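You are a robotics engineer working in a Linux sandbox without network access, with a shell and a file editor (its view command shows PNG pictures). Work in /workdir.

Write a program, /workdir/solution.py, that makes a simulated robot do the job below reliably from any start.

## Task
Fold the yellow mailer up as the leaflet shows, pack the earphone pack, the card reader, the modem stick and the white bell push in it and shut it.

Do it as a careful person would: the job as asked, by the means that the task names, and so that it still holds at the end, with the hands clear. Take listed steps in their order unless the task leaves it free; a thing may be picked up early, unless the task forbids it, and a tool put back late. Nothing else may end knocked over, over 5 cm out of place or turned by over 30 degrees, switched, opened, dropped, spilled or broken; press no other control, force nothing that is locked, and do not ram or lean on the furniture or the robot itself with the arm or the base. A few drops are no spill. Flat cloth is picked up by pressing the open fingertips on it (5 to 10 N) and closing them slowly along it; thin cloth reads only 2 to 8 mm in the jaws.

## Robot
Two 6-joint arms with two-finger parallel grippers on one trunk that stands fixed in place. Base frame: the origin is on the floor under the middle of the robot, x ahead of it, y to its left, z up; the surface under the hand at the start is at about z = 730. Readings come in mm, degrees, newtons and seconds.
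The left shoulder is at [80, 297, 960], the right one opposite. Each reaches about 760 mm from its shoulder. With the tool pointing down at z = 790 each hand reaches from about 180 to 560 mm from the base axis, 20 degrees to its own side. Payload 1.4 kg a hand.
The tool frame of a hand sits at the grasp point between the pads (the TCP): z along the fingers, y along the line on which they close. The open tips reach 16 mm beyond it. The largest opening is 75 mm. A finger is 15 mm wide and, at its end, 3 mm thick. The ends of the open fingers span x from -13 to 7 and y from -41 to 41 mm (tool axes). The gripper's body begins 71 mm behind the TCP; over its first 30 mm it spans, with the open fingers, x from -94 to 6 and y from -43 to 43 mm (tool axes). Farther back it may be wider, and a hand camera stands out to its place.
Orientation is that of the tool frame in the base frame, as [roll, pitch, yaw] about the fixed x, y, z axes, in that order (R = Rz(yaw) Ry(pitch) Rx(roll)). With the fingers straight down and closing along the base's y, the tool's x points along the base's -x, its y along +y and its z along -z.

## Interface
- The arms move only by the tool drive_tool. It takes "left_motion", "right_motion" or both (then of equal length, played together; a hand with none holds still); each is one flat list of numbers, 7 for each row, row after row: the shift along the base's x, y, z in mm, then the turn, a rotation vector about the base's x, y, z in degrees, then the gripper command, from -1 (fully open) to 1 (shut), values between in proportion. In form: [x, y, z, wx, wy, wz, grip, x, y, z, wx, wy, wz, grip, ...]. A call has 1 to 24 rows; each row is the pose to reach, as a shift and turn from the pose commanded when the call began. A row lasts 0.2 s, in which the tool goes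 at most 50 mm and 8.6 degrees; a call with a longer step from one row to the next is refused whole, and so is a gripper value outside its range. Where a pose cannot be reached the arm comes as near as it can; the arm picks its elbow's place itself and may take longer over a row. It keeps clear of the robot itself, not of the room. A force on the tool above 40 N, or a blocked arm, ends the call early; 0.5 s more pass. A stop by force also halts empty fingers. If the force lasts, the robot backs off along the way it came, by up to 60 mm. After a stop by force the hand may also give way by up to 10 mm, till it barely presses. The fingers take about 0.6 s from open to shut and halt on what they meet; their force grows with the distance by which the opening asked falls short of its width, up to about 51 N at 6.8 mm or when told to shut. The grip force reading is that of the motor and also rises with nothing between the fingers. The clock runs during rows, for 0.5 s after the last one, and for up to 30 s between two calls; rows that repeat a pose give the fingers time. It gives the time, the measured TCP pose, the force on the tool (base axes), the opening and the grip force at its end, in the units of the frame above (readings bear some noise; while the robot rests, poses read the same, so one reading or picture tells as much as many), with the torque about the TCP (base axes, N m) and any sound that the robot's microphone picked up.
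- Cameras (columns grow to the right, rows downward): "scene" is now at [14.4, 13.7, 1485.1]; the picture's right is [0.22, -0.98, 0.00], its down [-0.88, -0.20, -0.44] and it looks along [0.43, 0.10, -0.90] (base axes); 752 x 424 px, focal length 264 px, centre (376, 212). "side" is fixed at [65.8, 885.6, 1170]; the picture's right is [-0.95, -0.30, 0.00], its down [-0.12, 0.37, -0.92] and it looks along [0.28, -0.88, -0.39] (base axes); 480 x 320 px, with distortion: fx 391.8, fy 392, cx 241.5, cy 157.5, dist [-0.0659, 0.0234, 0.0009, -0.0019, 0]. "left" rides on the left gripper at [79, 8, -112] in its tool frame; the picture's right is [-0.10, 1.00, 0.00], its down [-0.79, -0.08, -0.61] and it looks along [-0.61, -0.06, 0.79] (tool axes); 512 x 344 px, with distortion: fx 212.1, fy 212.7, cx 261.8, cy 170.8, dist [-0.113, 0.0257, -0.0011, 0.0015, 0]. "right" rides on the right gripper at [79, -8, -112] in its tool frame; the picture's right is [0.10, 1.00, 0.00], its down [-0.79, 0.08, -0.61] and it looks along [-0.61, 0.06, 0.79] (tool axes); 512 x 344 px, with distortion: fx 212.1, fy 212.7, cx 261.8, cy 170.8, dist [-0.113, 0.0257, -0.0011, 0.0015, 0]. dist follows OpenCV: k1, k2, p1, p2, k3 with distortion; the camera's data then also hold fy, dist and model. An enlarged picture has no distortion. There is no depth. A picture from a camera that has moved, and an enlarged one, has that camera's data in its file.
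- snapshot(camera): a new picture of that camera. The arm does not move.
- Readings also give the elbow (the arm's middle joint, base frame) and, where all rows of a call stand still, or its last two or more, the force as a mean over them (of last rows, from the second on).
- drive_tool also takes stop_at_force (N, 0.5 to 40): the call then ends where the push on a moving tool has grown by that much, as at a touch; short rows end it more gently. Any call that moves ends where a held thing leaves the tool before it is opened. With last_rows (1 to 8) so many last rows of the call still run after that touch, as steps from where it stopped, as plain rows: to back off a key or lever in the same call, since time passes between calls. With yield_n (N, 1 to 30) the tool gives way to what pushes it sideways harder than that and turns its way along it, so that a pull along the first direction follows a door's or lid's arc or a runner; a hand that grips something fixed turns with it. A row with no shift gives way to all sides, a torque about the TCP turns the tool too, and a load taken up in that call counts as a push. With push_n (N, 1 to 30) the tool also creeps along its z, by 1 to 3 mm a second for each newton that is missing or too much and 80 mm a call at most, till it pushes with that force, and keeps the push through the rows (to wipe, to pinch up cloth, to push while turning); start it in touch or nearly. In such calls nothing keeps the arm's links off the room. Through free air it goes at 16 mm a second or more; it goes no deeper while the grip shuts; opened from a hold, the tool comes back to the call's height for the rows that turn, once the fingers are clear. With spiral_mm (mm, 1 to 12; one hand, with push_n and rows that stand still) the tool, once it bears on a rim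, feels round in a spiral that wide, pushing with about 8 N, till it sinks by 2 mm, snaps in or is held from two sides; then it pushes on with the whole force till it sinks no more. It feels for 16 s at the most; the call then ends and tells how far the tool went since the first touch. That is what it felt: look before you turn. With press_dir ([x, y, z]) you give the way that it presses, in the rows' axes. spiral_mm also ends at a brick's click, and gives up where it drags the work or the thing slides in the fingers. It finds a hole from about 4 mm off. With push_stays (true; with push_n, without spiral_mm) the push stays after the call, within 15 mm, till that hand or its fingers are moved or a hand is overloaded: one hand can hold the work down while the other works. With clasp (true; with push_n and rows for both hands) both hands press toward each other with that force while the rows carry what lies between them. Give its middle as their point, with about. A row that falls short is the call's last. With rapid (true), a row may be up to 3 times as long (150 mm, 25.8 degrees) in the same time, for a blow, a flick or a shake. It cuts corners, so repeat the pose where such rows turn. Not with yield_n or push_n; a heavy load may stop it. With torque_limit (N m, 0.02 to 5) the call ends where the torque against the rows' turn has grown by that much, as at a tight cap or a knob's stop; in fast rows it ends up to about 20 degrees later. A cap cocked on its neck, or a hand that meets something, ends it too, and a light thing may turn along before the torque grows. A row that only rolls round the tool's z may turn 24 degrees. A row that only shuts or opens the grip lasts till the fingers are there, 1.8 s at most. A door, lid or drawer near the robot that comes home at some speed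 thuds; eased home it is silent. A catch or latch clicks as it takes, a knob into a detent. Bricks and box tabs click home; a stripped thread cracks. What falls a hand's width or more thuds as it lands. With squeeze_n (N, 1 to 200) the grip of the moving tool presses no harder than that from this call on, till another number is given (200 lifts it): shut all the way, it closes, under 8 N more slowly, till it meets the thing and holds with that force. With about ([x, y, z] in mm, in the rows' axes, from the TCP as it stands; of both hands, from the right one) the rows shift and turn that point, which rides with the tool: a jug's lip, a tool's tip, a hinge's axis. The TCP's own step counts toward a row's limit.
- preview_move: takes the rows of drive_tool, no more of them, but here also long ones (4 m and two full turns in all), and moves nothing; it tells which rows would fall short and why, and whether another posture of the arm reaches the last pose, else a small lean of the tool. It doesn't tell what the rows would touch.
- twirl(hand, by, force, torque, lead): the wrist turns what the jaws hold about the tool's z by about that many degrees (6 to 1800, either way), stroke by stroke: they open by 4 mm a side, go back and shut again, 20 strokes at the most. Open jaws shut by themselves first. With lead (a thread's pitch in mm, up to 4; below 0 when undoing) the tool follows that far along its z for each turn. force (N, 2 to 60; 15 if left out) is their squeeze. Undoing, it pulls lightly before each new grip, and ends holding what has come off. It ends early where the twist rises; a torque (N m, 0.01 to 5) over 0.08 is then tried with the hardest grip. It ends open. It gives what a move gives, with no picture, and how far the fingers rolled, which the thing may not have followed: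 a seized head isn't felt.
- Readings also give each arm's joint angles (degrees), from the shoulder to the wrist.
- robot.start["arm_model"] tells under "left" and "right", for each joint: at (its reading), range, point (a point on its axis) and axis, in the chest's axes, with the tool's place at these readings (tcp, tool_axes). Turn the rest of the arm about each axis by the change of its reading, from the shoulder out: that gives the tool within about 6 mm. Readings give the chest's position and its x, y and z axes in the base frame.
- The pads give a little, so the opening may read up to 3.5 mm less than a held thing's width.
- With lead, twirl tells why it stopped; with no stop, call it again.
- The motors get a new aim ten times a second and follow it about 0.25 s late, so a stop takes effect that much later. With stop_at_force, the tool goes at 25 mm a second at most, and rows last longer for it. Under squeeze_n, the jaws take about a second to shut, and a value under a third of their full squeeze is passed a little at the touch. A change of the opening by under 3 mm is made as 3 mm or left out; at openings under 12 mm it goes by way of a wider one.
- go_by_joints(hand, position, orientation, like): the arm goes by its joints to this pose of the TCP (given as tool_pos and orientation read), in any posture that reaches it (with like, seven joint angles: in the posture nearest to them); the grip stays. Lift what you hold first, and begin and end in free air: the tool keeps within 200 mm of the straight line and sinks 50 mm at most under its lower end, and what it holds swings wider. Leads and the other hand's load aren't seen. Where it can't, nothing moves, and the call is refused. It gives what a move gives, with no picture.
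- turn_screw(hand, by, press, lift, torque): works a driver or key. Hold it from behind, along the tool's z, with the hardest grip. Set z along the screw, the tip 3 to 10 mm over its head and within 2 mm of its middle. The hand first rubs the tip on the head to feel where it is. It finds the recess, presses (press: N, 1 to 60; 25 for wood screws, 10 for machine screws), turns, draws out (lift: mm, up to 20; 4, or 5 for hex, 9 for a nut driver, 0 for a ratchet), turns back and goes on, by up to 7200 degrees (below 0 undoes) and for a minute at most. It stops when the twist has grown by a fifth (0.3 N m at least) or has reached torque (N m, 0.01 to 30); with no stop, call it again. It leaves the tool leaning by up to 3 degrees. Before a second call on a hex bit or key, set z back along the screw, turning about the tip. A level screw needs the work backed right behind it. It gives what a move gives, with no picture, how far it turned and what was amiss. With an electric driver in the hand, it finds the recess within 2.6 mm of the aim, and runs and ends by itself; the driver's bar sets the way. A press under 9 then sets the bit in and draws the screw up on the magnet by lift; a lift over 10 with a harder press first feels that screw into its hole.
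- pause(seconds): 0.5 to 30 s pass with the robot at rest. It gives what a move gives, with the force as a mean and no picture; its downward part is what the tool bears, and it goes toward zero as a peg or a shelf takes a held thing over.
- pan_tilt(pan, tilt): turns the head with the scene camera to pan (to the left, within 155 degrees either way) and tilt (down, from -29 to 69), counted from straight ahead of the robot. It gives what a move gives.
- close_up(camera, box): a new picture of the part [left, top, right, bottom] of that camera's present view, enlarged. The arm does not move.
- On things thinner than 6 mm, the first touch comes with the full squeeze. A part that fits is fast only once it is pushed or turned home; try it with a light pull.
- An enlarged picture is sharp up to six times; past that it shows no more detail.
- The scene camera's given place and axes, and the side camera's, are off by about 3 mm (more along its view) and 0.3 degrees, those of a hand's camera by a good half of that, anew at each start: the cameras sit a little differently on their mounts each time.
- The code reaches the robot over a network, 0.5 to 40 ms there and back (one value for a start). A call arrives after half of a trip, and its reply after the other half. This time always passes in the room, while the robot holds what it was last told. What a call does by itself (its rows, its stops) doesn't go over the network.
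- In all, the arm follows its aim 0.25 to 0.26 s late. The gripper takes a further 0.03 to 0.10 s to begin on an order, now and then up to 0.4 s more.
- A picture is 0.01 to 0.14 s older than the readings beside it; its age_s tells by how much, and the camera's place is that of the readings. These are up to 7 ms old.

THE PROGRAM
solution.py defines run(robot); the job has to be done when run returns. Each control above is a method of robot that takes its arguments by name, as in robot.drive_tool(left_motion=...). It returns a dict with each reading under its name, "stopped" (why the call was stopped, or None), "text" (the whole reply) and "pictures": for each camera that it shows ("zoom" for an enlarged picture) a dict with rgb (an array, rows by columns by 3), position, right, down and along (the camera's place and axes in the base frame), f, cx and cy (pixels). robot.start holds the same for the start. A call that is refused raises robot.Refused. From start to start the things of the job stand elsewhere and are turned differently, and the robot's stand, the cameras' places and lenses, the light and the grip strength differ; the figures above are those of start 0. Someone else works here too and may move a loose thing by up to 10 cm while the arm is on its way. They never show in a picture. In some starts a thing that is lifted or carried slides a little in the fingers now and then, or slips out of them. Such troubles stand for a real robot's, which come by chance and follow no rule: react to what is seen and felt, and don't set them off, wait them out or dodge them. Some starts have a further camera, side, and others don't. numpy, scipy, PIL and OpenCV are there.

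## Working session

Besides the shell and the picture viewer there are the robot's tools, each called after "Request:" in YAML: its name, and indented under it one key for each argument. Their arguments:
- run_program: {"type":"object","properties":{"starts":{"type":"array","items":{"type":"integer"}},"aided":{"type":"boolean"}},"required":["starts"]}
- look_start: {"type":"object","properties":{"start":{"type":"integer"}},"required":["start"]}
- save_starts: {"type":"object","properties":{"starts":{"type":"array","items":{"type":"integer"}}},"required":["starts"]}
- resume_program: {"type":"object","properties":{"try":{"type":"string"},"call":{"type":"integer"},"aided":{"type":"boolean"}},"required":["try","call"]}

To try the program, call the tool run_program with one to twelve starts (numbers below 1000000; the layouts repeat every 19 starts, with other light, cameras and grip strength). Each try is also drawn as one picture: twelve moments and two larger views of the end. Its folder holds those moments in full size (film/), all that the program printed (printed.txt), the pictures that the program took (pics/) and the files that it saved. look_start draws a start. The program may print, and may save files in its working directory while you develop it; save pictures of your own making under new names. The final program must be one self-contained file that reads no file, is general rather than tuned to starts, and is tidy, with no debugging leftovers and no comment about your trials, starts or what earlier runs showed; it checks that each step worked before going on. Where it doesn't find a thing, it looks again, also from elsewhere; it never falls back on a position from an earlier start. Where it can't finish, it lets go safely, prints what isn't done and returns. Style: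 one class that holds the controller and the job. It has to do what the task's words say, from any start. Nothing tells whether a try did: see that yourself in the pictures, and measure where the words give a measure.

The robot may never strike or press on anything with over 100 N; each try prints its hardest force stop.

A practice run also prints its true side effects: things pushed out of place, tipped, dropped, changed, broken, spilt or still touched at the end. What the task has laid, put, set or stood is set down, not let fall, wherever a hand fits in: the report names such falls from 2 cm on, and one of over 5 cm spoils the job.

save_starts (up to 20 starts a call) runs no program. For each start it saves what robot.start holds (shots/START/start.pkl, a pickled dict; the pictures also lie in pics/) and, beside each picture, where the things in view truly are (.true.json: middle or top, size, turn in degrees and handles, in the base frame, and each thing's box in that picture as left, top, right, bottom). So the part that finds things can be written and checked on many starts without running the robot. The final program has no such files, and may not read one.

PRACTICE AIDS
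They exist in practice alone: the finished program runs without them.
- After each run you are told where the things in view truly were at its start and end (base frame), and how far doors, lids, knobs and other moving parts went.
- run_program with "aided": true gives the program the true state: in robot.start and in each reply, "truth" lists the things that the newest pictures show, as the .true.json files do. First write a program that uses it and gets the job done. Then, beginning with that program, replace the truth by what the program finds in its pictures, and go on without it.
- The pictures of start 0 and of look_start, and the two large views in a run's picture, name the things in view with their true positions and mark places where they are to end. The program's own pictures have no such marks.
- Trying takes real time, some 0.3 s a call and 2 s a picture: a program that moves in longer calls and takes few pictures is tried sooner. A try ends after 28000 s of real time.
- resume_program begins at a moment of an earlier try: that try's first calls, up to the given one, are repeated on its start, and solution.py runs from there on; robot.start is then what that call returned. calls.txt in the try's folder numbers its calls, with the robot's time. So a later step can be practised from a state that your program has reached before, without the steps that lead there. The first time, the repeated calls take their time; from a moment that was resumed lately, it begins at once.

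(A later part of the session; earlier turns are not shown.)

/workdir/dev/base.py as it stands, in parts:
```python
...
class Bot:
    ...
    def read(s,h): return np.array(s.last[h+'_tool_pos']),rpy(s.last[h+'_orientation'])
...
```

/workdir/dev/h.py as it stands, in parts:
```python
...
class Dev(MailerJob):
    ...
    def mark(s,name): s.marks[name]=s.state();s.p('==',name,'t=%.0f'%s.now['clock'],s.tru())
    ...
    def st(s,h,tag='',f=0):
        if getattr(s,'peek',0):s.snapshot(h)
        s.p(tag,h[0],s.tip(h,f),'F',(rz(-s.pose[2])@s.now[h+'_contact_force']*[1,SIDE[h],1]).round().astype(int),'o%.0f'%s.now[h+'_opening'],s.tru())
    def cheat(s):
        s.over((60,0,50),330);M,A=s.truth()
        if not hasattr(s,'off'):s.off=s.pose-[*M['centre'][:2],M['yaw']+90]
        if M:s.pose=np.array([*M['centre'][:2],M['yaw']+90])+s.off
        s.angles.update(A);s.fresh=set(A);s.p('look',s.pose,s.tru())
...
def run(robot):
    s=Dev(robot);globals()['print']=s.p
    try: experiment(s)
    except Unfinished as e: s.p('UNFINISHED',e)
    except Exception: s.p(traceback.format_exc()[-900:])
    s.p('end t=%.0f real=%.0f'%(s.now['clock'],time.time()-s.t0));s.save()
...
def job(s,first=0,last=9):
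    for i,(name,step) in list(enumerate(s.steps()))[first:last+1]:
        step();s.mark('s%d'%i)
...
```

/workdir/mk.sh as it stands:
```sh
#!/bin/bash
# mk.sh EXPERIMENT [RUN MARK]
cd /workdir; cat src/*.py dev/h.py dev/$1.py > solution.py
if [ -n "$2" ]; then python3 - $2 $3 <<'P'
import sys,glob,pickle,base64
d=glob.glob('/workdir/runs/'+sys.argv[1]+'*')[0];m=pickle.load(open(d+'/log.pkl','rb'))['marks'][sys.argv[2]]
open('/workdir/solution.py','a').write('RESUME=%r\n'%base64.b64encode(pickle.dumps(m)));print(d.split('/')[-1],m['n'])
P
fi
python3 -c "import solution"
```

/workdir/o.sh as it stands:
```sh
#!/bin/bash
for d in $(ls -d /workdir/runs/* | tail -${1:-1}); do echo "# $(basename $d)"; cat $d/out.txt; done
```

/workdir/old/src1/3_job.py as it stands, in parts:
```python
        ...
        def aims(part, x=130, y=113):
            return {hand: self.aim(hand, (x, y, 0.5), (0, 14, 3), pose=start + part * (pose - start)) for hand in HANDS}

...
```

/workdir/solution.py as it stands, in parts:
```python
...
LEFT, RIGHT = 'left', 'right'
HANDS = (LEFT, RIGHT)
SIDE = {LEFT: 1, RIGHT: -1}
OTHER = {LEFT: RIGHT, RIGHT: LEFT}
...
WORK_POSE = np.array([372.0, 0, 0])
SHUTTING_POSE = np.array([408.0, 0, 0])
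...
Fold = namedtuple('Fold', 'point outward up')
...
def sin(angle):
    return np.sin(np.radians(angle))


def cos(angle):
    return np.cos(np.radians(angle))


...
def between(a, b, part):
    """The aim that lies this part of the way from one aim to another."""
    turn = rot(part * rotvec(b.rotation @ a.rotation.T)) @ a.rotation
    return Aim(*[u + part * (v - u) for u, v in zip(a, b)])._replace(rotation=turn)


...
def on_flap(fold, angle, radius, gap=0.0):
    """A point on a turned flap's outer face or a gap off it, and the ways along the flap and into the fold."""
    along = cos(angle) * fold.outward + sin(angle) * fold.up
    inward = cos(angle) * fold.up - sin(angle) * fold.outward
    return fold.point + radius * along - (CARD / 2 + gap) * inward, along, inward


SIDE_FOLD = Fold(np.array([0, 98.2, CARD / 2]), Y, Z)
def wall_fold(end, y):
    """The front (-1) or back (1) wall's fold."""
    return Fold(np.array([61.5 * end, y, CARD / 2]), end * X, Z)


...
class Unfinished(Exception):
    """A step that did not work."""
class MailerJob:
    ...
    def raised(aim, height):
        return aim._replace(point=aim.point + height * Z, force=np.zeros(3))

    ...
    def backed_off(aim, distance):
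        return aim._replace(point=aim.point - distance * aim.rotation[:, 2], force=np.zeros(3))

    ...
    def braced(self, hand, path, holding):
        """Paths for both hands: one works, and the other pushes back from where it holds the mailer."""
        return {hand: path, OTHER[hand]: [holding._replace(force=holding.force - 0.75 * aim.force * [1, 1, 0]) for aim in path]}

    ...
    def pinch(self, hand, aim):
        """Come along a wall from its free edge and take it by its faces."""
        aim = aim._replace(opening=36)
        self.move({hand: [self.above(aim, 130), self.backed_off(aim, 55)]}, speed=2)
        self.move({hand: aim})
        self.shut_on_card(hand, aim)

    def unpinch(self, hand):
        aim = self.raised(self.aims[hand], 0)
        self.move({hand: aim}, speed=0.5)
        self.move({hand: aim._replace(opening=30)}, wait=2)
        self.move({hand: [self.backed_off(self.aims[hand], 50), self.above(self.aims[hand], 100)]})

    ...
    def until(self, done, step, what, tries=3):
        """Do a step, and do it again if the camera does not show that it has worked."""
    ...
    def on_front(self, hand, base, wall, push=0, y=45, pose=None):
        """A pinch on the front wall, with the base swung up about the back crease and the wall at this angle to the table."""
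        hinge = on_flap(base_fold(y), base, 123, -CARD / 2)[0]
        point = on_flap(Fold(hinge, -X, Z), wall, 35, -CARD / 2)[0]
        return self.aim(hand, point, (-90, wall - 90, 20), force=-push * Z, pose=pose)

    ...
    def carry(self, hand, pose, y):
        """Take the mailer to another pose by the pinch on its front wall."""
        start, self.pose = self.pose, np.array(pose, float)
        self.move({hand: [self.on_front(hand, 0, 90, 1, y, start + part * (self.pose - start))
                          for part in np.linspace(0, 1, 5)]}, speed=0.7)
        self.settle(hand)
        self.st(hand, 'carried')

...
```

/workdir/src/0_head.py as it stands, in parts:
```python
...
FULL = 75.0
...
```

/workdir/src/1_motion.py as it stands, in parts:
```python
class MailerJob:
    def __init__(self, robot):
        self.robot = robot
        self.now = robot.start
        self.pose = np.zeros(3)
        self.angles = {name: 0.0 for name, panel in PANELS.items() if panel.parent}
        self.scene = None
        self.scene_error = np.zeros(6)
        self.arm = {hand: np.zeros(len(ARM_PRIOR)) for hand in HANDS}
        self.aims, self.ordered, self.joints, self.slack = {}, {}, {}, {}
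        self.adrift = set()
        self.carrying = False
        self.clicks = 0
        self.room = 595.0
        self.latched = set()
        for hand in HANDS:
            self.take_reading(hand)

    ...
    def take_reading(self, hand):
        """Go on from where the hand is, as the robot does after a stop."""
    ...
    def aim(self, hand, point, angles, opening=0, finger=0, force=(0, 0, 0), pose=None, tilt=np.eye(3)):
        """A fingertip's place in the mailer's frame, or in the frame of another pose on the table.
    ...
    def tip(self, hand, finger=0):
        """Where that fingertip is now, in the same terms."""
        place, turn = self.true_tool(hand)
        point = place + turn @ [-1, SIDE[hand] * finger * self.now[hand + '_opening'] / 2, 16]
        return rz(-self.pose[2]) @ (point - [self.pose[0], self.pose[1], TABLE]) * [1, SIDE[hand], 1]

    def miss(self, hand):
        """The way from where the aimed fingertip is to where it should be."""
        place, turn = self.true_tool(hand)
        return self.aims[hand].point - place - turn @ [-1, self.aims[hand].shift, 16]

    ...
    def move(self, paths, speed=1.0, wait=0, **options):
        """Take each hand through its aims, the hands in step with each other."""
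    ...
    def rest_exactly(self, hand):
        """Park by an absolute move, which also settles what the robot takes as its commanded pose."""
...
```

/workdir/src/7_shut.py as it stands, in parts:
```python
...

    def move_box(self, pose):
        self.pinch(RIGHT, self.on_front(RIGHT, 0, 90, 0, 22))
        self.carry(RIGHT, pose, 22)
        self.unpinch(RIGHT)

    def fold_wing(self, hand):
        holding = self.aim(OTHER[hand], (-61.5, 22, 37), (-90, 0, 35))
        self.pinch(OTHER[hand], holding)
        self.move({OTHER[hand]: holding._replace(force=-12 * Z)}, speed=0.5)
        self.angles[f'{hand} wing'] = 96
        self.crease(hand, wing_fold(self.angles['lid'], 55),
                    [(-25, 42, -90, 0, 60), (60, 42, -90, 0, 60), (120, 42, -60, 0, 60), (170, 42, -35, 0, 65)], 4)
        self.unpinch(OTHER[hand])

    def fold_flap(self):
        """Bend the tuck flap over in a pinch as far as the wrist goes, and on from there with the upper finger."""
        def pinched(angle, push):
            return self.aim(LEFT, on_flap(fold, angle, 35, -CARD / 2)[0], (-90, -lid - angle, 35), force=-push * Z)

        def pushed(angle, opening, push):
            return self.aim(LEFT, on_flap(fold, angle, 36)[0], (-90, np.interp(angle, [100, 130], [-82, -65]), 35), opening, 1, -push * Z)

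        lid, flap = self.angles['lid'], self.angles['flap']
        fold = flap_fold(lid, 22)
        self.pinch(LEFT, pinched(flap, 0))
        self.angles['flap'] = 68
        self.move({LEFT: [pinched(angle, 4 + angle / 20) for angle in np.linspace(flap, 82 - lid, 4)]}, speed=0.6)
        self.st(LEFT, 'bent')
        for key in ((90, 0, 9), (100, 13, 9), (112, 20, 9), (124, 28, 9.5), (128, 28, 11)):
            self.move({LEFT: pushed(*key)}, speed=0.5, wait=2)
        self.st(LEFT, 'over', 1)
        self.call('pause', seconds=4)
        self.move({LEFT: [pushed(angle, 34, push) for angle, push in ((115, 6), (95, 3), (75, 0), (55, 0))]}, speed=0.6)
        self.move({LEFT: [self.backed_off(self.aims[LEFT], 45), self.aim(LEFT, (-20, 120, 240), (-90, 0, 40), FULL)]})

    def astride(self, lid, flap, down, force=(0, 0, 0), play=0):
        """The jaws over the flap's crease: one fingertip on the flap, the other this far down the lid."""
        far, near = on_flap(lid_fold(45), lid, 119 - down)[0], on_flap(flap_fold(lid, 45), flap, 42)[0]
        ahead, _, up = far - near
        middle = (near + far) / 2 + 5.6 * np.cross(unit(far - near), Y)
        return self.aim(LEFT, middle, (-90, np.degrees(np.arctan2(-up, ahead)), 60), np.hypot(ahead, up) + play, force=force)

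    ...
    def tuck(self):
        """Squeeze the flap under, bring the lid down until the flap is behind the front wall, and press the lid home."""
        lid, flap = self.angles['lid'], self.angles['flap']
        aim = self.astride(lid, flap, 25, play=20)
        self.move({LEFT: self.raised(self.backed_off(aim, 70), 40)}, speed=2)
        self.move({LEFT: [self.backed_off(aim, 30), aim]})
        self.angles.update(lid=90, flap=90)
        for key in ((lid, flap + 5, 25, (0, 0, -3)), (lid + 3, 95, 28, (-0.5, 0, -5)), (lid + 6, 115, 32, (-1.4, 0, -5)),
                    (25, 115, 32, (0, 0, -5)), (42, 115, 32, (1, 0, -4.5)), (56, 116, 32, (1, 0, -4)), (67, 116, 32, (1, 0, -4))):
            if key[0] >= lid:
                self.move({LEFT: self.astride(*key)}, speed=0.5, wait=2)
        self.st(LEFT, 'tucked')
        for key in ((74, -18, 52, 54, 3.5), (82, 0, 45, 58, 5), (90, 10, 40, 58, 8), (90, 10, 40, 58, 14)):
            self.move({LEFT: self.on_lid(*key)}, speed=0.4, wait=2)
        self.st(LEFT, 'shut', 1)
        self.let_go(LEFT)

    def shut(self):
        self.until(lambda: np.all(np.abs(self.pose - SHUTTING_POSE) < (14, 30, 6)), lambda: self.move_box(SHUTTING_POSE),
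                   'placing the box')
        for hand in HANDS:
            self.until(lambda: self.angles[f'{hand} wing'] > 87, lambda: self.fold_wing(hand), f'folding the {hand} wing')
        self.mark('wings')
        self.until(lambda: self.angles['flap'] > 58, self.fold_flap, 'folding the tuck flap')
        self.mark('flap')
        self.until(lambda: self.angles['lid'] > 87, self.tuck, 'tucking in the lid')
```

```bash
cd /workdir && cat > src/5_sides.py <<'E'
    # ------------------------------------------------------------------ the double side walls

    def under_side(self, hand, angle, radius, opening=0, tilt=58):
        """The upper finger behind the whole side flap, which stands at this angle."""
        part = np.clip((angle - 20) / 60, 0, 1)
        point = on_flap(SIDE_FOLD, angle, radius, 3)[0] + (8 + 7 * part) * X
        return self.aim(hand, point, (0, tilt, 28 + 7 * part), opening, -1)

    def rolling(self, hand, turn, inward=0):
        """One finger on the outer wall and one on the inner wall, which is rolled over by this angle."""
        top = min(turn, 90)
        upper = on_flap(Fold(np.array([15, 98.2 - 6.8 * sin(top), 64.8 + 6.8 * cos(top)]), Z, -Y), turn,
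                        np.interp(turn, [45, 180], [42, 52]))[0]
        _, out, up = np.array([15, 100, min(48, upper[2])]) - upper
        force = (0, -3.5 * max(cos(turn), 0) - inward, -3 * sin(turn) - 2 * (turn > 100))
        return self.aim(hand, upper, (0, np.degrees(np.arctan2(-up, out)), 35), np.hypot(out, up), -1, force)

    def on_side(self, hand, opening=0, push=0, height=20):
        """The jaws astride the double wall. At a height of 11 the palm bears on its top."""
        return self.aim(hand, (23, 95.5, height), (0, 0, 42), opening, force=-push * Z)

    def check_clamp(self, hand):
        if not 6 < self.now[hand + '_opening'] < 14:
            raise Unfinished(f'the {hand} side wall is not between the jaws')

    def lift_side(self, hand, lifting):
        """While the other hand lifts the mailer, slip a finger under the side flap, and stand the flap up."""
        holder = OTHER[hand]
        self.move({holder: [lifting(0), lifting(0.5), lifting(1)]}, speed=0.6)
        self.st(holder, 'lifted')
        beside = self.under_side(hand, 8, 155)
        self.move({hand: [self.raised(beside, 100), beside]}, speed=1.5)
        self.move({hand: self.under_side(hand, 11, 117)})
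        self.move({hand: [self.under_side(hand, 15, 116), self.under_side(hand, 20, 114)],
                   holder: [lifting(0.5), lifting(0.12)]}, speed=0.6)
        self.move({holder: [lifting(0), lifting(0)._replace(force=-10 * Z)]}, speed=0.2)
        self.st(holder, 'down')
        self.pose = self.pose - self.miss(holder) * [1, 1, 0]
        path = [self.under_side(hand, *key) for key in ((40, 112, 10), (60, 110, 35, 60), (80, 111, 60, 64), (92, 112, 70, 64))]
        return path + [self.rolling(hand, turn) for turn in (30, 42, 54)]

    def start_side(self, hand, lifting):
        """Stand a side's outer wall up and begin to roll the rest over. Returns how far it is rolled."""
        outer, top, inner = (self.angles[f'{hand} {part}'] for part in ('outer', 'top', 'inner'))
        if outer < 30:
            turn, path = 54, self.lift_side(hand, lifting)
        else:
            turn = np.clip(top + inner + 15, 54, 125)
            behind = self.aim(hand, on_flap(SIDE_FOLD, outer - 12, 48)[0] + 15 * X, (0, 60, 35), 70, 1)
            self.move({hand: [self.raised(self.backed_off(behind, 70), 70), self.backed_off(behind, 60)]}, speed=2)
            path = [behind, self.rolling(hand, 45, 5), self.rolling(hand, turn - 15, 5), self.rolling(hand, turn, 1)]
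        self.angles.update({f'{hand} outer': 51, f'{hand} top': 40, f'{hand} inner': 60})
        self.move(self.braced(hand, path, lifting(0)._replace(force=-12 * Z)), speed=0.65)
        self.st(hand, 'b%d' % turn, -1)
        return turn

    def first_side(self, hand):
        """Roll one side over its ears and keep it clamped, so that it holds the front and back walls upright."""
        helper = OTHER[hand]
        self.pinch(helper, self.on_front(helper, 0, self.angles['front']))
        turn = self.start_side(hand, lambda part: self.raised(self.on_front(helper, 20 * part, 89 + 10 * part), 10 * part))
        self.unpinch(helper)
        behind, upright = (self.aim(helper, on_flap(wall_fold(1, 104), angle, 130)[0], (-90, 4, 40), 40, 1) for angle in (56, 97))
        over = behind._replace(point=self.aims[helper].point + [0, 110 * SIDE[helper], 90])
        self.move({helper: [over, self.backed_off(behind, 110)]}, speed=2)
        self.move({helper: [behind, self.raised(between(behind, upright, 0.5), 8), upright]}, speed=0.8)
        self.st(helper, 'back', 1)
        self.move({hand: [self.rolling(hand, turn) for turn in np.linspace(turn, 170, 10)]}, speed=0.4)
        self.st(hand, 'b170', 1)
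        self.move({hand: self.on_side(hand, push=5)}, wait=6, squeeze_n=14)
        away = between(behind, upright, 0.6)
        self.move({helper: [away, self.backed_off(away, 110), over]}, speed=1.5)
        self.st(hand, 'clamped')
        self.check_clamp(hand)
        self.pinch(helper, self.on_front(helper, 0, 83, 0, 66))
        self.move({helper: self.on_front(helper, 0, 92, 8, 66)}, speed=0.4, wait=3)
        self.move({hand: self.on_side(hand)}, wait=6, squeeze_n=200)
        self.st(hand, 'squeezed')
        self.unpinch(helper)

    def second_side(self, hand):
        """Roll the other side over while the first one serves as the handle."""
        holder = OTHER[hand]
        self.pose = self.pose - self.miss(holder) * [0.3, 1, 0]
        x, _, height = self.tip(holder)
        turn = self.start_side(hand, lambda part: self.aim(holder, (x, 95.5, height + 22 * part), (0, 4 * part, 42)))
        self.move(self.braced(hand, [self.rolling(hand, turn) for turn in np.linspace(turn, 180, 11)],
                              self.aims[holder]._replace(force=-12 * Z)), speed=0.5)
        self.st(hand, 'b180', -1)
        self.move({hand: self.aim(hand, (15, 95, 13), (0, 0, 35), force=-4 * Z)}, wait=5)
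        self.st(hand, 'squeezed')
        self.check_clamp(hand)

    def seat(self, hand, clicks):
        """Press on the wall's top with the palm and ease the inner wall over the slots, until its tabs have clicked.

        Shut all the way, the jaws would take the tabs past the slots.
        """
        for opening, push in ((9.3, 12), (10.3, 14), (8.3, 16), (9.3, 18)):
            if self.clicks > clicks:
                break
            self.move({hand: [self.on_side(hand, 0, 0, 22), self.on_side(hand, 16.5, 0, 18)]}, wait=3)
            self.move({hand: self.on_side(hand, 16.5, push - 4, 11)}, speed=0.3, wait=1)
            for key in ((opening + 3.1, push - 4), (opening, push - 4), (opening, push), (opening - 3.1, push)):
                self.move({hand: self.on_side(hand, *key, 11)}, wait=4)
            self.st(hand, 'seat %d' % push)
        self.move({hand: self.on_side(hand, 0, 6, 11)}, speed=0.4)
        self.move({hand: self.on_side(hand, 13, 11, 11)}, wait=5)
        self.move({hand: self.on_side(hand, 0, 6, 11)}, wait=4)
        self.st(hand, 'home')

    def side_stands(self, hand):
        return self.angles[f'{hand} outer'] > 80 and self.angles[f'{hand} top'] + self.angles[f'{hand} inner'] > 160

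    def roll_sides(self):
        first = max(HANDS, key=lambda hand: (self.side_stands(hand), self.angles[f'{hand} outer'] < 30))
        clicks, latched = self.clicks, self.side_stands(first)
        if latched:
            self.pinch(first, self.on_side(first))
        else:
            self.first_side(first)
        clicks, latched = self.clicks, latched or self.clicks > clicks
        self.mark('first')
        self.second_side(OTHER[first])
        self.seat(OTHER[first], clicks)
        self.mark('second')
        self.seat(first, self.clicks - latched)
        self.angles.update({f'{hand} {part}': 90 for hand in HANDS for part in ('outer', 'top', 'inner')}, front=90, back=90)
        self.move({hand: self.on_side(hand, 0, 0, 15) for hand in HANDS}, speed=0.5)
        self.move({hand: self.on_side(hand, 30, 0, 15) for hand in HANDS}, wait=3)
        self.move({hand: self.aim(hand, (0, 95, 110), (0, 0, 30), 30) for hand in HANDS})

    def place_box(self, pose):
        """Carry the box to a pose unless it stands near enough."""
        def move_box():
            hand = LEFT if self.pose[1] > 0 else RIGHT
            self.pinch(hand, self.on_front(hand, 0, self.angles['front'], 0, 22))
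            self.carry(hand, pose, 22)
            self.unpinch(hand)

        self.until(lambda: np.all(np.abs(self.pose - pose) < (16, 30, 7)), move_box, 'placing the box')

    def raise_sides(self):
        def step():
            self.place_box(WORK_POSE)
            self.roll_sides()

        self.until(lambda: all(map(self.side_stands, HANDS)), step, 'rolling the side walls', 4)

E
python3 - <<'E'
p='/workdir/src/7_shut.py';s=open(p).read()
a=s.index("    def move_box");b=s.index("    def fold_wing")
s=s[:a]+s[b:]
s=s.replace("""        self.until(lambda: np.all(np.abs(self.pose - SHUTTING_POSE) < (14, 30, 6)), lambda: self.move_box(SHUTTING_POSE),
                   'placing the box')
""","""        self.place_box(SHUTTING_POSE)
""")
open(p,'w').write(s)
p='/workdir/src/1_motion.py';s=open(p).read()
s=s.replace("        self.latched = set()\n","")
open(p,'w').write(s)
p='/workdir/mk.sh';s=open(p).read()
s=s.replace("python3 - $2 $3 <<","python3 - $2 $3 $4 <<").replace("open('/workdir/solution.py','a')","if len(sys.argv)>3:m['n']=int(sys.argv[3]);m['loose']=1\nopen('/workdir/solution.py','a')")
open(p,'w').write(s)
p='/workdir/dev/h.py';s=open(p).read()
s=s.replace("    try: experiment(s)\n","""    try:
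        if getattr(s,'loose',0):
            for h in HANDS:s.take_reading(h);s.rest_exactly(h)
        experiment(s)
""")
open(p,'w').write(s)
E
cat > dev/s2.py <<'E'
def experiment(s):
    s.mute=('ear',);s.peek=1;s.cheat();s.angles.update({'right outer':90,'right inner':100,'right top':80,'front':88});job(s,3,4)
E
./mk.sh s2 061 second 297
```

```text
061_start4 297
```

Request:
resume_program:
  try: "061_start4"
  call: 297
  aided: true

```text
start 4: the program ran to its end; ended at 677 s after 159 calls; force stops 0; side effects: none; picture: runs/063_start4/film.png
truly, at the start (base frame, mm): yellow mailer middle [409.0, -74.0, 731.0], turned -95.0 degrees; earphone pack middle [264.0, -315.0, 738.0], turned -105.0 degrees; yellow mailer inside top [413.0, -74.0, 733.0], turned -95.0 degrees; card reader middle [438.0, -457.0, 738.0], turned -132.0 degrees; modem stick middle [370.0, 271.0, 738.0], turned -105.0 degrees; white bell push middle [521.0, 169.0, 739.0], turned 97.0 degrees; yellow mailer left front ear middle [328.0, 56.0, 731.0], turned to -0.0 degrees (shut 90.0, open 0.0); yellow mailer left wall top middle [423.0, 91.0, 731.0], turned to 0.0 degrees (shut 90.0, open 0.0); yellow mailer left outer wall middle [420.0, 56.0, 731.0], turned to 0.0 degrees (shut 90.0, open 0.0); yellow mailer left inner wall middle [425.0, 125.0, 731.0], turned to 0.0 degrees (shut 90.0, open 0.0); yellow mailer front wall middle [317.0, -66.0, 731.0], turned to 0.0 degrees (shut 90.0, open 0.0); yellow mailer right front ear middle [308.0, -188.0, 731.0], turned to -0.0 degrees (shut 90.0, open 0.0); yellow mailer left back ear middle [511.0, 41.0, 731.0], turned to 0.0 degrees (shut 90.0, open 0.0); yellow mailer right wall top middle [396.0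, -238.0, 731.0], turned to 0.0 degrees (shut 90.0, open 0.0); yellow mailer right inner wall middle [393.0, -272.0, 731.0], turned to 0.0 degrees (shut 90.0, open 0.0); yellow mailer right outer wall middle [399.0, -203.0, 731.0], turned to 0.0 degrees (shut 90.0, open 0.0)
truly, at the end (base frame, mm): yellow mailer middle [548.0, 25.0, 731.0], turned -84.0 degrees; earphone pack middle [264.0, -315.0, 738.0], turned -105.0 degrees; yellow mailer inside top [552.0, 26.0, 733.0], turned -84.0 degrees; card reader middle [438.0, -457.0, 738.0], turned -132.0 degrees; modem stick middle [369.0, 243.0, 738.0], turned -107.0 degrees; white bell push middle [536.0, 180.0, 739.0], turned 123.0 degrees; yellow mailer left front ear middle [504.0, 116.0, 762.0], turned to 89.5 degrees (shut 90.0, open 0.0); yellow mailer left wall top middle [538.0, 120.0, 795.0], turned to 89.2 degrees (shut 90.0, open 0.0); yellow mailer left lid wing middle [536.0, 108.0, 809.0], turned to 97.2 degrees (shut 90.0, open 0.0); yellow mailer left outer wall middle [538.0, 123.0, 763.0], turned to 89.6 degrees (shut 90.0, open 0.0); yellow mailer left inner wall middle [539.0, 116.0, 764.0], turned to 90.2 degrees (shut 90.0, open 0.0); yellow mailer tuck flap middle [485.0, 19.0, 876.0], turned to 1.5 degrees (shut 90.0, open 0.0); yellow mailer right wall top middle [557.0, -69.0, 794.0], turned to 92.2 degrees (shut 90.0, open 0.0); yellow mailer right lid wing middle [553.0, -59.0, 809.0], turned to 96.1 degrees (shut 90.0, open 0.0); yellow mailer right outer wall middle [558.0, -73.0, 763.0], turned to 89.6 degrees (shut 90.0, open 0.0); yellow mailer right inner wall middle [557.0, -66.0, 763.0], turned to 87.2 degrees (shut 90.0, open 0.0)
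truly, parts that move: yellow mailer left front ear turns from 90 (shut) to 0 (open) degrees: -0 at the start, -0 to 91.3 on the way, 89.5 at the end; yellow mailer left wall top turns from 90 (shut) to 0 (open) degrees: 0 at the start, 0 to 90.9 on the way, 89.2 at the end; yellow mailer left outer wall turns from 90 (shut) to 0 (open) degrees: 0 at the start, 0 to 90.4 on the way, 89.6 at the end; yellow mailer left inner wall turns from 90 (shut) to 0 (open) degrees: 0 at the start, 0 to 112.4 on the way, 90.2 at the end; yellow mailer front wall turns from 90 (shut) to 0 (open) degrees: 0 at the start, 0 to 90.9 on the way, 90.2 at the end; yellow mailer right front ear turns from 90 (shut) to 0 (open) degrees: -0 at the start, -0 to 90 on the way, 89.6 at the end; yellow mailer left back ear turns from 90 (shut) to 0 (open) degrees: 0 at the start, 0 to 89.6 on the way, 89.6 at the end; yellow mailer right wall top turns from 90 (shut) to 0 (open) degrees: 0 at the start, 0 to 93.9 on the way, 92.2 at the end
```

```bash
cd /workdir && ./o.sh | cut -c1-170
```

```text
# 063_start4
300 look [362.1  42.5   2.3] M[364, 43, 731],2,t0 fl=-1 lin=67 lou=51 lto=41 lwi=-1 rou=90 rto=80
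305 carried l [-62.6  22.7  34.4] F [-4  3  2] o2 M[373, 1, 732],1,t0 ba=88 fr=90 lin=67 lou=51 lto=41 rin=99 rou=90 rto=80
310 look [371.1   0.5   1.3] M[373, 1, 731],1,t0 lin=67 lou=51 lto=41 lwi=-1 rin=99 rou=90 rto=80
313 == first t=457 M[372, 4, 732],1,t0 ba=88 fr=90 li=7 rin=100 rou=90 rto=81
317 b122 l [ 6.2 56.5 29.5] F [-3  3  2] o48 M[371, 3, 731],2,t0 ba=88 fr=90 lin=87 lou=86 lto=54 rin=100 rou=90 rto=81
319 b180 l [ 7.5 91.8  6.8] F [ 1 -2  2] o10 M[371, 3, 731],2,t0 ba=88 lin=112 lou=90 lto=68 rin=99 rou=90 rto=81
321 squeezed l [ 7.2 97.   6.4] F [ 0 -3  6] o8 M[371, 3, 731],2,t0 ba=88 lin=112 lou=90 lto=68 rin=99 rou=90 rto=81
328 seat 12 l [14.9 96.2 10.5] F [-4  4 23] o9 M[372, 3, 731],2,t0 ba=88 lin=106 lou=90 lto=74 rin=99 rou=90 rto=81
330 HEARD click, click
335 seat 14 l [18.  95.7  9.6] F [-4  4 22] o9 M[372, 3, 731],2,t0 ba=89 lin=90 lou=90 lto=91 rin=99 rou=90 rto=81
339 home l [20.3 95.9 10.8] F [-4  3  5] o8 M[372, 3, 731],2,t0 ba=89 lin=90 lou=90 lto=91 rin=99 rou=90 rto=81
339 == second t=494 M[372, 3, 731],2,t0 ba=89 lin=90 lou=90 lto=91 rin=99 rou=90 rto=81
343 home r [20.7 96.6 11.2] F [-2  1  7] o8 M[372, 3, 731],2,t0 ba=89 lin=90 lou=90 lto=91 lwi=-1 rin=87 rou=90 rto=94
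348 look [372.1   1.5   2.3] M[374, 2, 731],2,t0 lin=90 lou=90 lto=90 lwi=-1 rin=87 rou=90 rto=92
348 == s3 t=504 M[374, 2, 731],2,t0 lin=90 lou=90 lto=90 lwi=-1 rin=87 rou=90 rto=92
354 carried l [-59.8  23.1  35.5] F [-4  2  0] o2 M[410, 0, 733],0,t1 ba=90 fr=90 lin=90 lou=90 lto=89 li=7 rin=87 rou=90 rto=92
359 look [405.1   0.5   0.3] M[407, 1, 731],0,t0 lin=90 lou=90 lto=89 lwi=-1 rin=87 rou=90 rto=92
375 creased 174 r42 [0.2 2.6] l [ 49.2  46.5 118.2] F [-5  4  0] o0 M[406, 1, 731],0,t0 fr=90 lin=90 lou=90 lto=89 lwi=165 li=2 rin=87 rou=90 rto=92
383 look [404.1   2.5   0.3] M[406, 3, 731],0,t0 lin=90 lou=90 lto=89 lwi=98 rin=87 rou=90 rto=92
399 creased 172 r41 [0.1 2.3] r [ 48.6  47.3 117.2] F [-5  4  3] o0 M[407, 3, 731],1,t0 fr=90 lin=90 lou=90 lto=89 li=3 rin=87 rou=90 rto=92 rwi=163
407 look [405.1   2.5   1.3] M[407, 3, 731],1,t0 lin=90 lou=90 lto=89 lwi=97 rin=87 rou=90 rto=92 rwi=96
407 == wings t=588 M[407, 3, 731],1,t0 lin=90 lou=90 lto=89 lwi=97 rin=87 rou=90 rto=92 rwi=96
413 bent l [  1.9  30.7 142.7] F [ 1 -1  3] o2 M[498, 19, 746],0,t8 fl=8 fr=90 lin=90 lou=90 lto=89 lwi=97 li=59 rwi=96
419 over l [ -0.5  39.5 101.5] F [ 0  0 -2] o28 M[500, 15, 741],1,t9 fl=3 fr=90 lin=90 lou=90 lto=89 lwi=97 li=73 rwi=96
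424 look [499.1  14.5   2.3] M[501, 15, 731],2,t0 lin=90 lou=90 lto=89 lwi=97 rin=87 rou=90 rto=92 rwi=96
429 bent l [-66.9  30.3 119.5] F [0 0 4] o2 M[520, 28, 739],1,t4 fl=4 fr=90 lin=90 lou=90 lto=89 lwi=97 li=70 rwi=96
435 over l [-47.9  35.6  67.7] F [-1  0  0] o28 M[536, 20, 732],0,t0 fl=3 fr=90 lin=90 lou=90 lto=89 lwi=97 li=88 rwi=96
440 look [527.1  22.5   3.3] M[529, 23, 731],3,t0 fl=2 lin=90 lou=90 lto=89 lwi=97 rou=90 rto=92 rwi=96
445 bent l [-80.1  26.6 108.4] F [-1  3  0] o2 M[536, 28, 737],2,t3 fr=90 lin=90 lou=90 lto=89 lwi=97 li=75 rwi=96
451 over l [-51.6  30.8  64.7] F [-4  1  2] o29 M[565, 18, 732],-1,t0 fl=8 fr=90 lin=90 lou=90 lto=89 lwi=97 li=88 rwi=96
456 look [546.1  24.5   6.3] M[548, 25, 731],6,t0 fl=2 lin=90 lou=90 lto=89 lwi=97 rou=90 rto=92 rwi=96
456 UNFINISHED folding the tuck flap did not work
456 end t=677 real=448
```

```bash
cd /workdir && sed -n '/def preview/,$p' runs/053_start6/solution.py 2>/dev/null | cut -c1-220 | grep -v RESUME | head -50; ls runs/053_start6; cut -c1-150 runs/053_start6/out.txt | sed 's/ lin=.*lto=[0-9]*//;s/ rin=.*//' | sed -n '6,22p'; cat dev/z2.body | head -24;  cut -c1-150 runs/057_start6/out.txt | sed 's/ lin=.*lto=[0-9]*//;s/ rin=.*//' | head -14
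```

```text
def preview(s,h,aims):
    keep=(s.joints[h].copy(),s.slack[h].copy());p,R=s.ordered[h];rows=[]
    for a in aims:
        at,to=s.order(h,a);rows+=[float(v) for v in(*(at-p),*rotvec(to@R.T),1-2*a.opening/FULL)]
    s.joints[h],s.slack[h]=keep
    return s.robot.preview_move(**{h+'_motion':rows})['text']
def lid_fold(y):return Fold(np.array([61.5,y,64.5]),Z,-X)
def flap_fold(lid,y):return Fold(*on_flap(lid_fold(y),lid,119,-1.5))
def wing_fold(lid,u):
    p,_,i=on_flap(lid_fold(87.7),lid,u,-1.5);return Fold(p,Y,i)
def pinch_front(s,R,push=12,y=20):
    g=s.aim(R,(-61.5,y,37),(-90,0,35),30);s.move({R:[s.above(g,130),s.backed_off(g,50)]},speed=2);s.move({R:g});s.move({R:g._replace(opening=0)},wait=4)
    s.move({R:g._replace(opening=0,force=-push*Z)},speed=.5)
def unpinch(s,R):
    a=s.aims[R]._replace(force=0*Z);s.move({R:a},speed=.5);s.move({R:a._replace(opening=30)},wait=2);s.move({R:s.above(s.aims[R],100)})
def sweep(s,L,fold,keys,push,opening=0,finger=0,tag=''):
    table=np.array([[k[0],k[1],*k[2]] for k in keys],float)
    def at(ang,lead=(0,0)):
        r,*t=[np.interp(ang,table[:,0],c) for c in table.T[1:]];pt,al,inw=on_flap(fold,ang,r)
        return s.aim(L,pt,t,opening,finger,lead[0]*al+lead[1]*inw),r
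    a=at(table[0,0])[0];s.move({L:[s.backed_off(a,110),s.backed_off(a,40)]},speed=2);s.move({L:a})
    lead=np.array([0,push],float);end=table[-1,0];want=table[0,0]+35
    for k in range(25):
        a,r=at(want,lead);s.move({L:a},speed=.7)
        d=s.tip(L,finger)-fold.point;u,v=d@fold.outward,d@fold.up;rm=np.hypot(u,v);ang=np.degrees(np.arctan2(v,u)+1.5/rm)
        if tag and k%2:s.st(L,tag+' %.0f %.0f %s'%(want,ang,lead))
        if ang>end-3:break
        lead=np.clip(lead+.12*np.array([r-rm,r*np.radians(want-ang)]),[-4,0],[4,push+8]);want=min(ang+20,end+2)
    return [at(x)[0] for x in np.linspace(end,end*.5-8,5)]
def unsweep(s,L,back,n=0):
    s.move({L:back},speed=.8);s.move({L:s.backed_off(s.aims[L],100)},speed=1.5)
def flap_pinch(s,L,f,o,force=(0,0,0),r=22):
    return s.aim(L,on_flap(flap_fold(0,22),f,r,-1.5)[0],(-90,-f,30),o,0,force)
def on_lid(s,L,lid,a,force,u=100,o=75,gap=0):
    return s.aim(L,on_flap(lid_fold(22),lid,u,gap+max(0,(119-u)*sin(-a-lid)))[0],(-90,a,25),o,1,force)
def across(s,L,lid,f,force,r=38,u=100):
    far=on_flap(lid_fold(22),lid,u)[0];near=on_flap(flap_fold(lid,22),f,r)[0];d=far-near
    return s.aim(L,near,(-90,np.degrees(np.arctan2(-d[2],d[0])),25),np.linalg.norm(d),-1,force)
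def fold_flap(s,L):
    a=flap_pinch(s,L,0,40);s.move({L:[s.backed_off(a,110),s.backed_off(a,55)]},speed=2);s.move({L:a});s.move({L:flap_pinch(s,L,0,0)},wait=4)
    for f in(0,25,50,72):s.move({L:flap_pinch(s,L,f,0,(2*(f>0),0,-6))},speed=.6);s.st(L,'pf%d'%f)
    s.call('pause',seconds=4);s.move({L:flap_pinch(s,L,38,0)},speed=.6);s.move({L:flap_pinch(s,L,38,30)},wait=2);s.st(L,'open');s.move({L:s.backed_off(s.aims[L],70)})
def tuck(s,L):
    a=on_lid(s,L,0,-30,(0,0,0),gap=12);s.move({L:[s.backed_off(a,90),a]});s.st(L,'hook',1)
    for lid,a,f in[(0,-30,(-2,0,-3)),(15,-30,(-3,0,-4)),(30,-25,(-3,0,-4)),(42,-5,(-2,0,-4)),(48,22,(-1.5,0,-3))]:
        s.move({L:on_lid(s,L,lid,a,f)},speed=.5);s.st(L,'lid%d'%lid,1)
    s.mark('lid')
    s.move({L:on_lid(s,L,46,22,(-1.5,0,-3),o=55)},wait=2);s.sidecam((0,0,100),130)
    for lid,f,F in[(45,45,(0,0,-3)),(45,70,(1,0,-4)),(45,95,(1,0,-4)),(48,116,(1,0,-4)),(60,116,(1,0,-4)),(72,116,(1,0,-4))]:
        s.move({L:across(s,L,lid,f,F)},speed=.5);s.st(L,'roll%d,%d'%(lid,f),-1)
calls.txt
film
film.png
log.pkl
out.txt
pics
printed.txt
solution.py
274 pf0 l [ 62.   23.1 205.1] F [ 7 -3 11] o2 M[368, 0, 732],-2,t0 li=1
276 pf25 l [ 53.2  25.  203. ] F [ 3 -3  7] o2 M[368, 0, 734],-2,t2 fl=23 li=5
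278 pf50 l [ 46.3  24.7 197.2] F [ 3 -4  4] o2 M[367, 1, 734],-2,t3 fl=49 li=5
280 pf72 l [ 41.   24.9 189.8] F [-1  0  6] o2 M[368, 1, 734],-2,t3 fl=71 li=5
284 open l [ 48.1  23.4 199.8] F [-2  1 -1] o30 M[367, -1, 731],-3,t0 fl=38
287 look [368.9  -3.4  -3.6] back=89 flap=38 front=90 left back ear=90 left front ear=90 left inner=91 left outer=90 left top=89 left wing=99 right ba
287 == flap t=432 M[367, -1, 731],-3,t0 
289 hook l [ 88.   22.7 173.8] F [-5  6  1] o75 M[372, -9, 735],-3,t3 fl=48
291 lid0 l [ 76.3  22.5 172.1] F [1 2 4] o75 M[372, -9, 732],-3,t0 fl=47
293 lid15 l [ 47.5  22.5 169.3] F [ 4 -1  5] o75 M[372, -9, 731],-3,t0 fl=34 li=11
295 lid30 l [ 11.5  22.3 151.8] F [ 6 -4  3] o75 M[361, -9, 732],-4,t0 fl=34 li=26
297 lid42 l [-10.3  26.2 129.7] F [-6  3  2] o75 M[319, -7, 732],0,t0 fl=42 li=19
299 lid48 l [-14.5  26.9 126.7] F [-8  3  0] o75 M[294, -9, 733],3,t2 fl=36 li=4
299 == lid t=444 M[294, -9, 733],3,t2 fl=36 li=4
303 STOP stopped in row 4 (left hand): the held thing left the tool; the commanded pose is now the measured one []
304 roll45,45 l [-68.1  31.6 144.8] F [0 0 0] o54 M[262, -39, 760],24,t25 fl=45 li=8
306 roll45,70 l [-61.2  34.1 129.8] F [ 4 -1  2] o54 M[251, -52, 781],22,t34 fl=65 li=14
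def fold_flap(s,L):
    P=lambda f,o,F=(0,0,0):s.aim(L,on_flap(flap_fold(0,22),f,35,-1.5)[0],(-90,-f,35),o,0,F)
    a=P(0,40);s.move({L:[s.backed_off(a,110),s.backed_off(a,55)]},speed=2);s.move({L:a});s.move({L:P(0,0)},wait=4)
    for f in(0,25,50,82):s.move({L:P(f,0,(0,0,-4-f/20))},speed=.6);s.st(L,'pf%d'%f)
    s.mark('pinched')
    U=lambda f,o,F:s.aim(L,on_flap(flap_fold(0,22),f,36)[0],(-90,np.interp(f,[100,130],[-82,-65]),35),o,1,(0,0,-F))
    for f,o,F in[(90,0,9),(100,13,9),(112,20,9),(124,28,9),(132,28,10)]:s.move({L:U(f,o,F)},speed=.5,wait=2);s.st(L,'up%d %s'%(f,on_flap(flap_fold(0,22),f,36)[0]),1)
    s.call('pause',seconds=4);s.move({L:[U(f,34,F) for f,F in((115,6),(95,3),(75,0),(55,0))]},speed=.6);s.move({L:s.backed_off(s.aims[L],45)});s.st(L,'off')
def carry(s,R,pose):
    pinch_front(s,R,1);s.pose=np.array(pose,float);s.move({R:s.aim(R,(-61.5,20,37),(-90,0,35),0,0,(1,0,-1))},speed=.5);unpinch(s,R);s.park(R);s.cheat()
def across(s,L,lid,f,force,r=42,v=42,b=60,more=0):
    far=on_flap(lid_fold(45),lid,119-v)[0];near=on_flap(flap_fold(lid,45),f,r)[0];d=far-near;o=np.linalg.norm(d)
    up=np.cross(d/o,Y);s.want=(near+far)/2+6.5*sin(b)*up
    return s.aim(L,s.want,(-90,np.degrees(np.arctan2(-d[2],d[0])),b),min(o+more,75),0,force)
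def experiment(s):
    s.peek=1;s.mute=('ear','top','inner','outer','front','back');L=LEFT
    fold_flap(s,L);s.move({L:s.aim(L,(-20,120,240),(-90,0,40),75)},speed=1.5);s.cheat();s.mark('flap')
    l,f=s.angles['lid'],s.angles['flap']
    if f<62:return
    a=across(s,L,l,f,0*Z,v=25,more=20);s.move({L:[s.raised(s.backed_off(a,50),30),s.backed_off(a,30),a]});s.st(L,'astride');s.sidecam((0,0,120),130)
    for lid,f,v,F in[(l,f+5,25,(0,0,-3)),(l+3,95,28,(-.5,0,-5)),(l+6,114,32,(-1.4,0,-5)),(25,114,32,(0,0,-5)),(42,114,32,(1,0,-4.5)),(56,114,32,(1,0,-4)),(67,114,32,(1,0,-4))]:
        s.move({L:across(s,L,lid,f,F,v=v)},speed=.5,wait=2);s.st(L,'roll%d,%d %s'%(lid,f,s.want))
    s.sidecam((0,0,80),130);s.mark('tucked')
    O=lambda lid,a,o,F,b:s.standing_on(s.aim(L,on_flap(lid_fold(45),lid,87)[0],(-90,a,b),0))._replace(opening=o,shift=o/2,force=-F*Z)
284 pf0 l [ 62.3  23.4 215.2] F [ 7 -3  7] o2 M[405, 5, 732],0,t0 lwi=99 rwi=96
286 pf25 l [ 38.8  23.6 211.2] F [ 4 -1  7] o2 M[407, 4, 732],0,t0 fl=16 lwi=99 li=7 rwi=96
288 pf50 l [ 31.6  22.9 202.4] F [ 2 -1  5] o2 M[411, 3, 732],0,t1 fl=43 lwi=99 li=8 rwi=96
290 pf82 l [ 21.6  23.6 185.8] F [0 0 7] o2 M[411, 3, 732],0,t0 fl=76 lwi=99 li=7 rwi=96
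290 == pinched t=433 M[411, 3, 732],0,t0 fl=76 lwi=99 li=7 rwi=96
292 up90 [ 25.5  22.  185. ] l [ 20.6  24.6 185.9] F [-1 -1  7] o2 M[411, 3, 732],-1,t0 fl=76 lwi=99 li=8 rwi=96
294 up100 [ 25.8  22.  178.7] l [ 19.8  23.9 177.6] F [-2  2  6] o12 M[411, 4, 732],-1,t0 fl=95 lwi=99 li=7 rwi=96
296 up112 [ 27.6  22.  171.4] l [ 23.7  25.3 172.9] F [-3  0  4] o20 M[411, 4, 732],-1,t0 fl=108 lwi=99 li=7 rwi=96
298 up124 [ 30.8  22.  164.6] l [ 30.2  25.  170.7] F [-3  2  4] o28 M[411, 4, 733],-1,t1 fl=116 lwi=99 li=6 rwi=96
300 up132 [ 33.7  22.  160.5] l [ 35.5  25.  171. ] F [-2  0  5] o28 M[411, 4, 735],-1,t3 fl=116 lwi=99 li=6 rwi=96
304 off l [ -6.8  48.8 193.1] F [ 2  1 -2] o32 M[411, 3, 731],-1,t0 fl=68 lwi=99 li=2 rwi=96
306 look [412.9   0.6  -1.6] back=90 flap=68 front=90 left back ear=90 left front ear=90 left inner=91 left outer=90 left top=88 left wing=99 lid=2 ri
306 == flap t=450 M[411, 3, 731],-1,t0 fl=68 lwi=99 li=2 rwi=96
308 astride l [ 40.4  46.1 183.5] F [-12   0  -1] o75 M[411, 3, 731],-1,t0 fl=68 lwi=99 li=2 rwi=96
```

```bash
cd /workdir
python3 - <<'E'
p='/workdir/src/7_shut.py';s=open(p).read()
s=s.replace("""    def fold_wing(self, hand):
        holding = self.aim(OTHER[hand], (-61.5, 22, 37), (-90, 0, 35))
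        self.pinch(OTHER[hand], holding)
        self.move({OTHER[hand]: holding._replace(force=-12 * Z)}, speed=0.5)
""","""    def hold_box(self, hand):
        holding = self.aim(hand, (-61.5, 45, 39), (-90, 0, 42))
        self.pinch(hand, holding)
        self.move({hand: holding._replace(force=-12 * Z)}, speed=0.5)

    def fold_wing(self, hand):
        self.hold_box(OTHER[hand])
""")
s=s.replace("(-90, -lid - angle, 35), force=-push * Z)","(-90, -lid - angle, 35), force=(push / 6, 0, -push))")
s=s.replace("""        self.pinch(LEFT, pinched(flap, 0))
""","""        self.hold_box(RIGHT)
        self.pinch(LEFT, pinched(flap, 0))
""")
s=s.replace("""self.aim(LEFT, (-20, 120, 240), (-90, 0, 40), FULL)]})
""","""self.aim(LEFT, (-20, 120, 240), (-90, 0, 40), FULL)]})
        self.unpinch(RIGHT)
""")
s=s.replace("""                self.move({LEFT: self.astride(*key)}, speed=0.5, wait=2)
""","""                self.move({LEFT: self.astride(*key)}, speed=0.5, wait=2)
                self.st(LEFT, 'roll%d' % key[0])
""")
open(p,'w').write(s)
E
cat > dev/s2.py <<'E'
def experiment(s):
    s.mute=('ear','inner','outer','top');s.peek=1;job(s,4,4)
E
./mk.sh s2 063 wings
```

```text
063_start4 407
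```

Request:
resume_program:
  try: "063_start4"
  call: 407
  aided: true

```text
start 4: the program ran to its end; ended at 660 s after 49 calls; force stops 0; side effects: none; picture: runs/064_start4/film.png
truly, at the start (base frame, mm): yellow mailer middle [409.0, -74.0, 731.0], turned -95.0 degrees; earphone pack middle [264.0, -315.0, 738.0], turned -105.0 degrees; yellow mailer inside top [413.0, -74.0, 733.0], turned -95.0 degrees; card reader middle [438.0, -457.0, 738.0], turned -132.0 degrees; modem stick middle [370.0, 271.0, 738.0], turned -105.0 degrees; white bell push middle [521.0, 169.0, 739.0], turned 97.0 degrees; yellow mailer left front ear middle [328.0, 56.0, 731.0], turned to -0.0 degrees (shut 90.0, open 0.0); yellow mailer left wall top middle [423.0, 91.0, 731.0], turned to 0.0 degrees (shut 90.0, open 0.0); yellow mailer left outer wall middle [420.0, 56.0, 731.0], turned to 0.0 degrees (shut 90.0, open 0.0); yellow mailer left inner wall middle [425.0, 125.0, 731.0], turned to 0.0 degrees (shut 90.0, open 0.0); yellow mailer front wall middle [317.0, -66.0, 731.0], turned to 0.0 degrees (shut 90.0, open 0.0); yellow mailer right front ear middle [308.0, -188.0, 731.0], turned to -0.0 degrees (shut 90.0, open 0.0); yellow mailer left back ear middle [511.0, 41.0, 731.0], turned to 0.0 degrees (shut 90.0, open 0.0); yellow mailer right wall top middle [396.0, -238.0, 731.0], turned to 0.0 degrees (shut 90.0, open 0.0); yellow mailer right inner wall middle [393.0, -272.0, 731.0], turned to 0.0 degrees (shut 90.0, open 0.0); yellow mailer right outer wall middle [399.0, -203.0, 731.0], turned to 0.0 degrees (shut 90.0, open 0.0)
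truly, at the end (base frame, mm): yellow mailer middle [414.0, 5.0, 731.0], turned -88.0 degrees; earphone pack middle [264.0, -315.0, 738.0], turned -105.0 degrees; card reader middle [438.0, -457.0, 738.0], turned -132.0 degrees; modem stick middle [369.0, 243.0, 738.0], turned -107.0 degrees; white bell push middle [536.0, 180.0, 739.0], turned 123.0 degrees; yellow mailer left wall top middle [410.0, 100.0, 795.0], turned to 89.3 degrees (shut 90.0, open 0.0); yellow mailer left front ear middle [376.0, 99.0, 762.0], turned to 89.5 degrees (shut 90.0, open 0.0); yellow mailer right wall top middle [417.0, -90.0, 794.0], turned to 92.2 degrees (shut 90.0, open 0.0); yellow mailer left outer wall middle [410.0, 104.0, 763.0], turned to 89.6 degrees (shut 90.0, open 0.0); yellow mailer left inner wall middle [411.0, 97.0, 764.0], turned to 90.1 degrees (shut 90.0, open 0.0); yellow mailer right outer wall middle [417.0, -93.0, 763.0], turned to 89.6 degrees (shut 90.0, open 0.0); yellow mailer left lid wing middle [411.0, 89.0, 769.0], turned to 97.3 degrees (shut 90.0, open 0.0); yellow mailer right inner wall middle [417.0, -86.0, 763.0], turned to 87.1 degrees (shut 90.0, open 0.0); yellow mailer left back ear middle [444.0, 101.0, 761.0], turned to 89.6 degrees (shut 90.0, open 0.0); yellow mailer right lid wing middle [417.0, -79.0, 769.0], turned to 96.2 degrees (shut 90.0, open 0.0); yellow mailer front wall middle [352.0, 3.0, 763.0], turned to 89.2 degrees (shut 90.0, open 0.0)
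truly, parts that move: yellow mailer left front ear turns from 90 (shut) to 0 (open) degrees: -0 at the start, -0 to 91.3 on the way, 89.5 at the end; yellow mailer left wall top turns from 90 (shut) to 0 (open) degrees: 0 at the start, 0 to 90.9 on the way, 89.3 at the end; yellow mailer left outer wall turns from 90 (shut) to 0 (open) degrees: 0 at the start, 0 to 90.4 on the way, 89.6 at the end; yellow mailer left inner wall turns from 90 (shut) to 0 (open) degrees: 0 at the start, 0 to 112.4 on the way, 90.1 at the end; yellow mailer front wall turns from 90 (shut) to 0 (open) degrees: 0 at the start, 0 to 90.9 on the way, 89.2 at the end; yellow mailer right front ear turns from 90 (shut) to 0 (open) degrees: -0 at the start, -0 to -0 on the way, -0 at the end; yellow mailer left back ear turns from 90 (shut) to 0 (open) degrees: 0 at the start, 0 to 91.2 on the way, 89.6 at the end; yellow mailer right wall top turns from 90 (shut) to 0 (open) degrees: 0 at the start, 0 to 93.9 on the way, 92.2 at the end
```

```bash
cd /workdir && ./o.sh | cut -c1-170
```

```text
# 064_start4
407 == wings t=588 M[407, 3, 731],1,t0 lwi=97 rwi=96
417 bent l [ 11.5  25.5 185.7] F [0 1 7] o2 M[407, 3, 731],1,t0 fl=74 fr=90 lwi=97 li=11 rwi=96
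423 over l [ 22.3  25.7 166.7] F [-3  1  8] o29 M[407, 3, 731],1,t0 fl=116 fr=90 lwi=97 li=9 rwi=96
431 look [405.1   3.5   1.3] M[407, 4, 731],1,t0 lwi=97 rwi=96
431 == flap t=629 M[407, 4, 731],1,t0 lwi=97 rwi=96
435 roll8 l [ 25.6  44.7 170.6] F [7 0 1] o56 M[407, 4, 731],1,t0 ba=90 fl=80 lwi=97 li=12 rwi=96
437 roll11 l [ 12.6  44.2 158.5] F [2 1 2] o51 M[406, 3, 731],1,t0 ba=91 fl=96 lwi=97 li=19 rwi=96
439 roll14 l [  3.3  44.5 150.2] F [4 2 4] o42 M[406, 3, 731],1,t0 ba=91 fl=109 lwi=97 li=25 rwi=96
441 roll25 l [ -9.2  44.8 140.8] F [4 0 3] o42 M[406, 3, 731],1,t0 ba=91 fl=110 fr=90 lwi=97 li=34
443 roll42 l [-25.1  45.5 121.9] F [2 0 0] o42 M[408, 3, 731],1,t0 ba=91 fl=109 fr=90 lwi=97 li=48
445 roll56 l [-34.9  47.4  98.9] F [1 0 5] o42 M[414, 5, 731],1,t0 ba=91 fl=105 fr=90 lwi=97 li=62
447 roll67 l [-40.6  48.2  85.5] F [0 1 5] o42 M[415, 5, 731],1,t0 ba=91 fl=103 fr=90 lwi=97 li=70
448 tucked l [-40.6  48.2  85.5] F [0 1 5] o42 M[415, 5, 731],1,t0 ba=91 fl=103 fr=90 lwi=97 li=70
453 shut l [-29.3  49.5  64.6] F [ 1  1 16] o57 M[413, 5, 731],2,t0 ba=91 fl=89 fr=89 lwi=97 li=91
456 look [412.1   4.5   2.3] M[414, 5, 731],2,t0 lwi=97 rwi=96
456 == s4 t=660 M[414, 5, 731],2,t0 lwi=97 rwi=96
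456 end t=660 real=167
```

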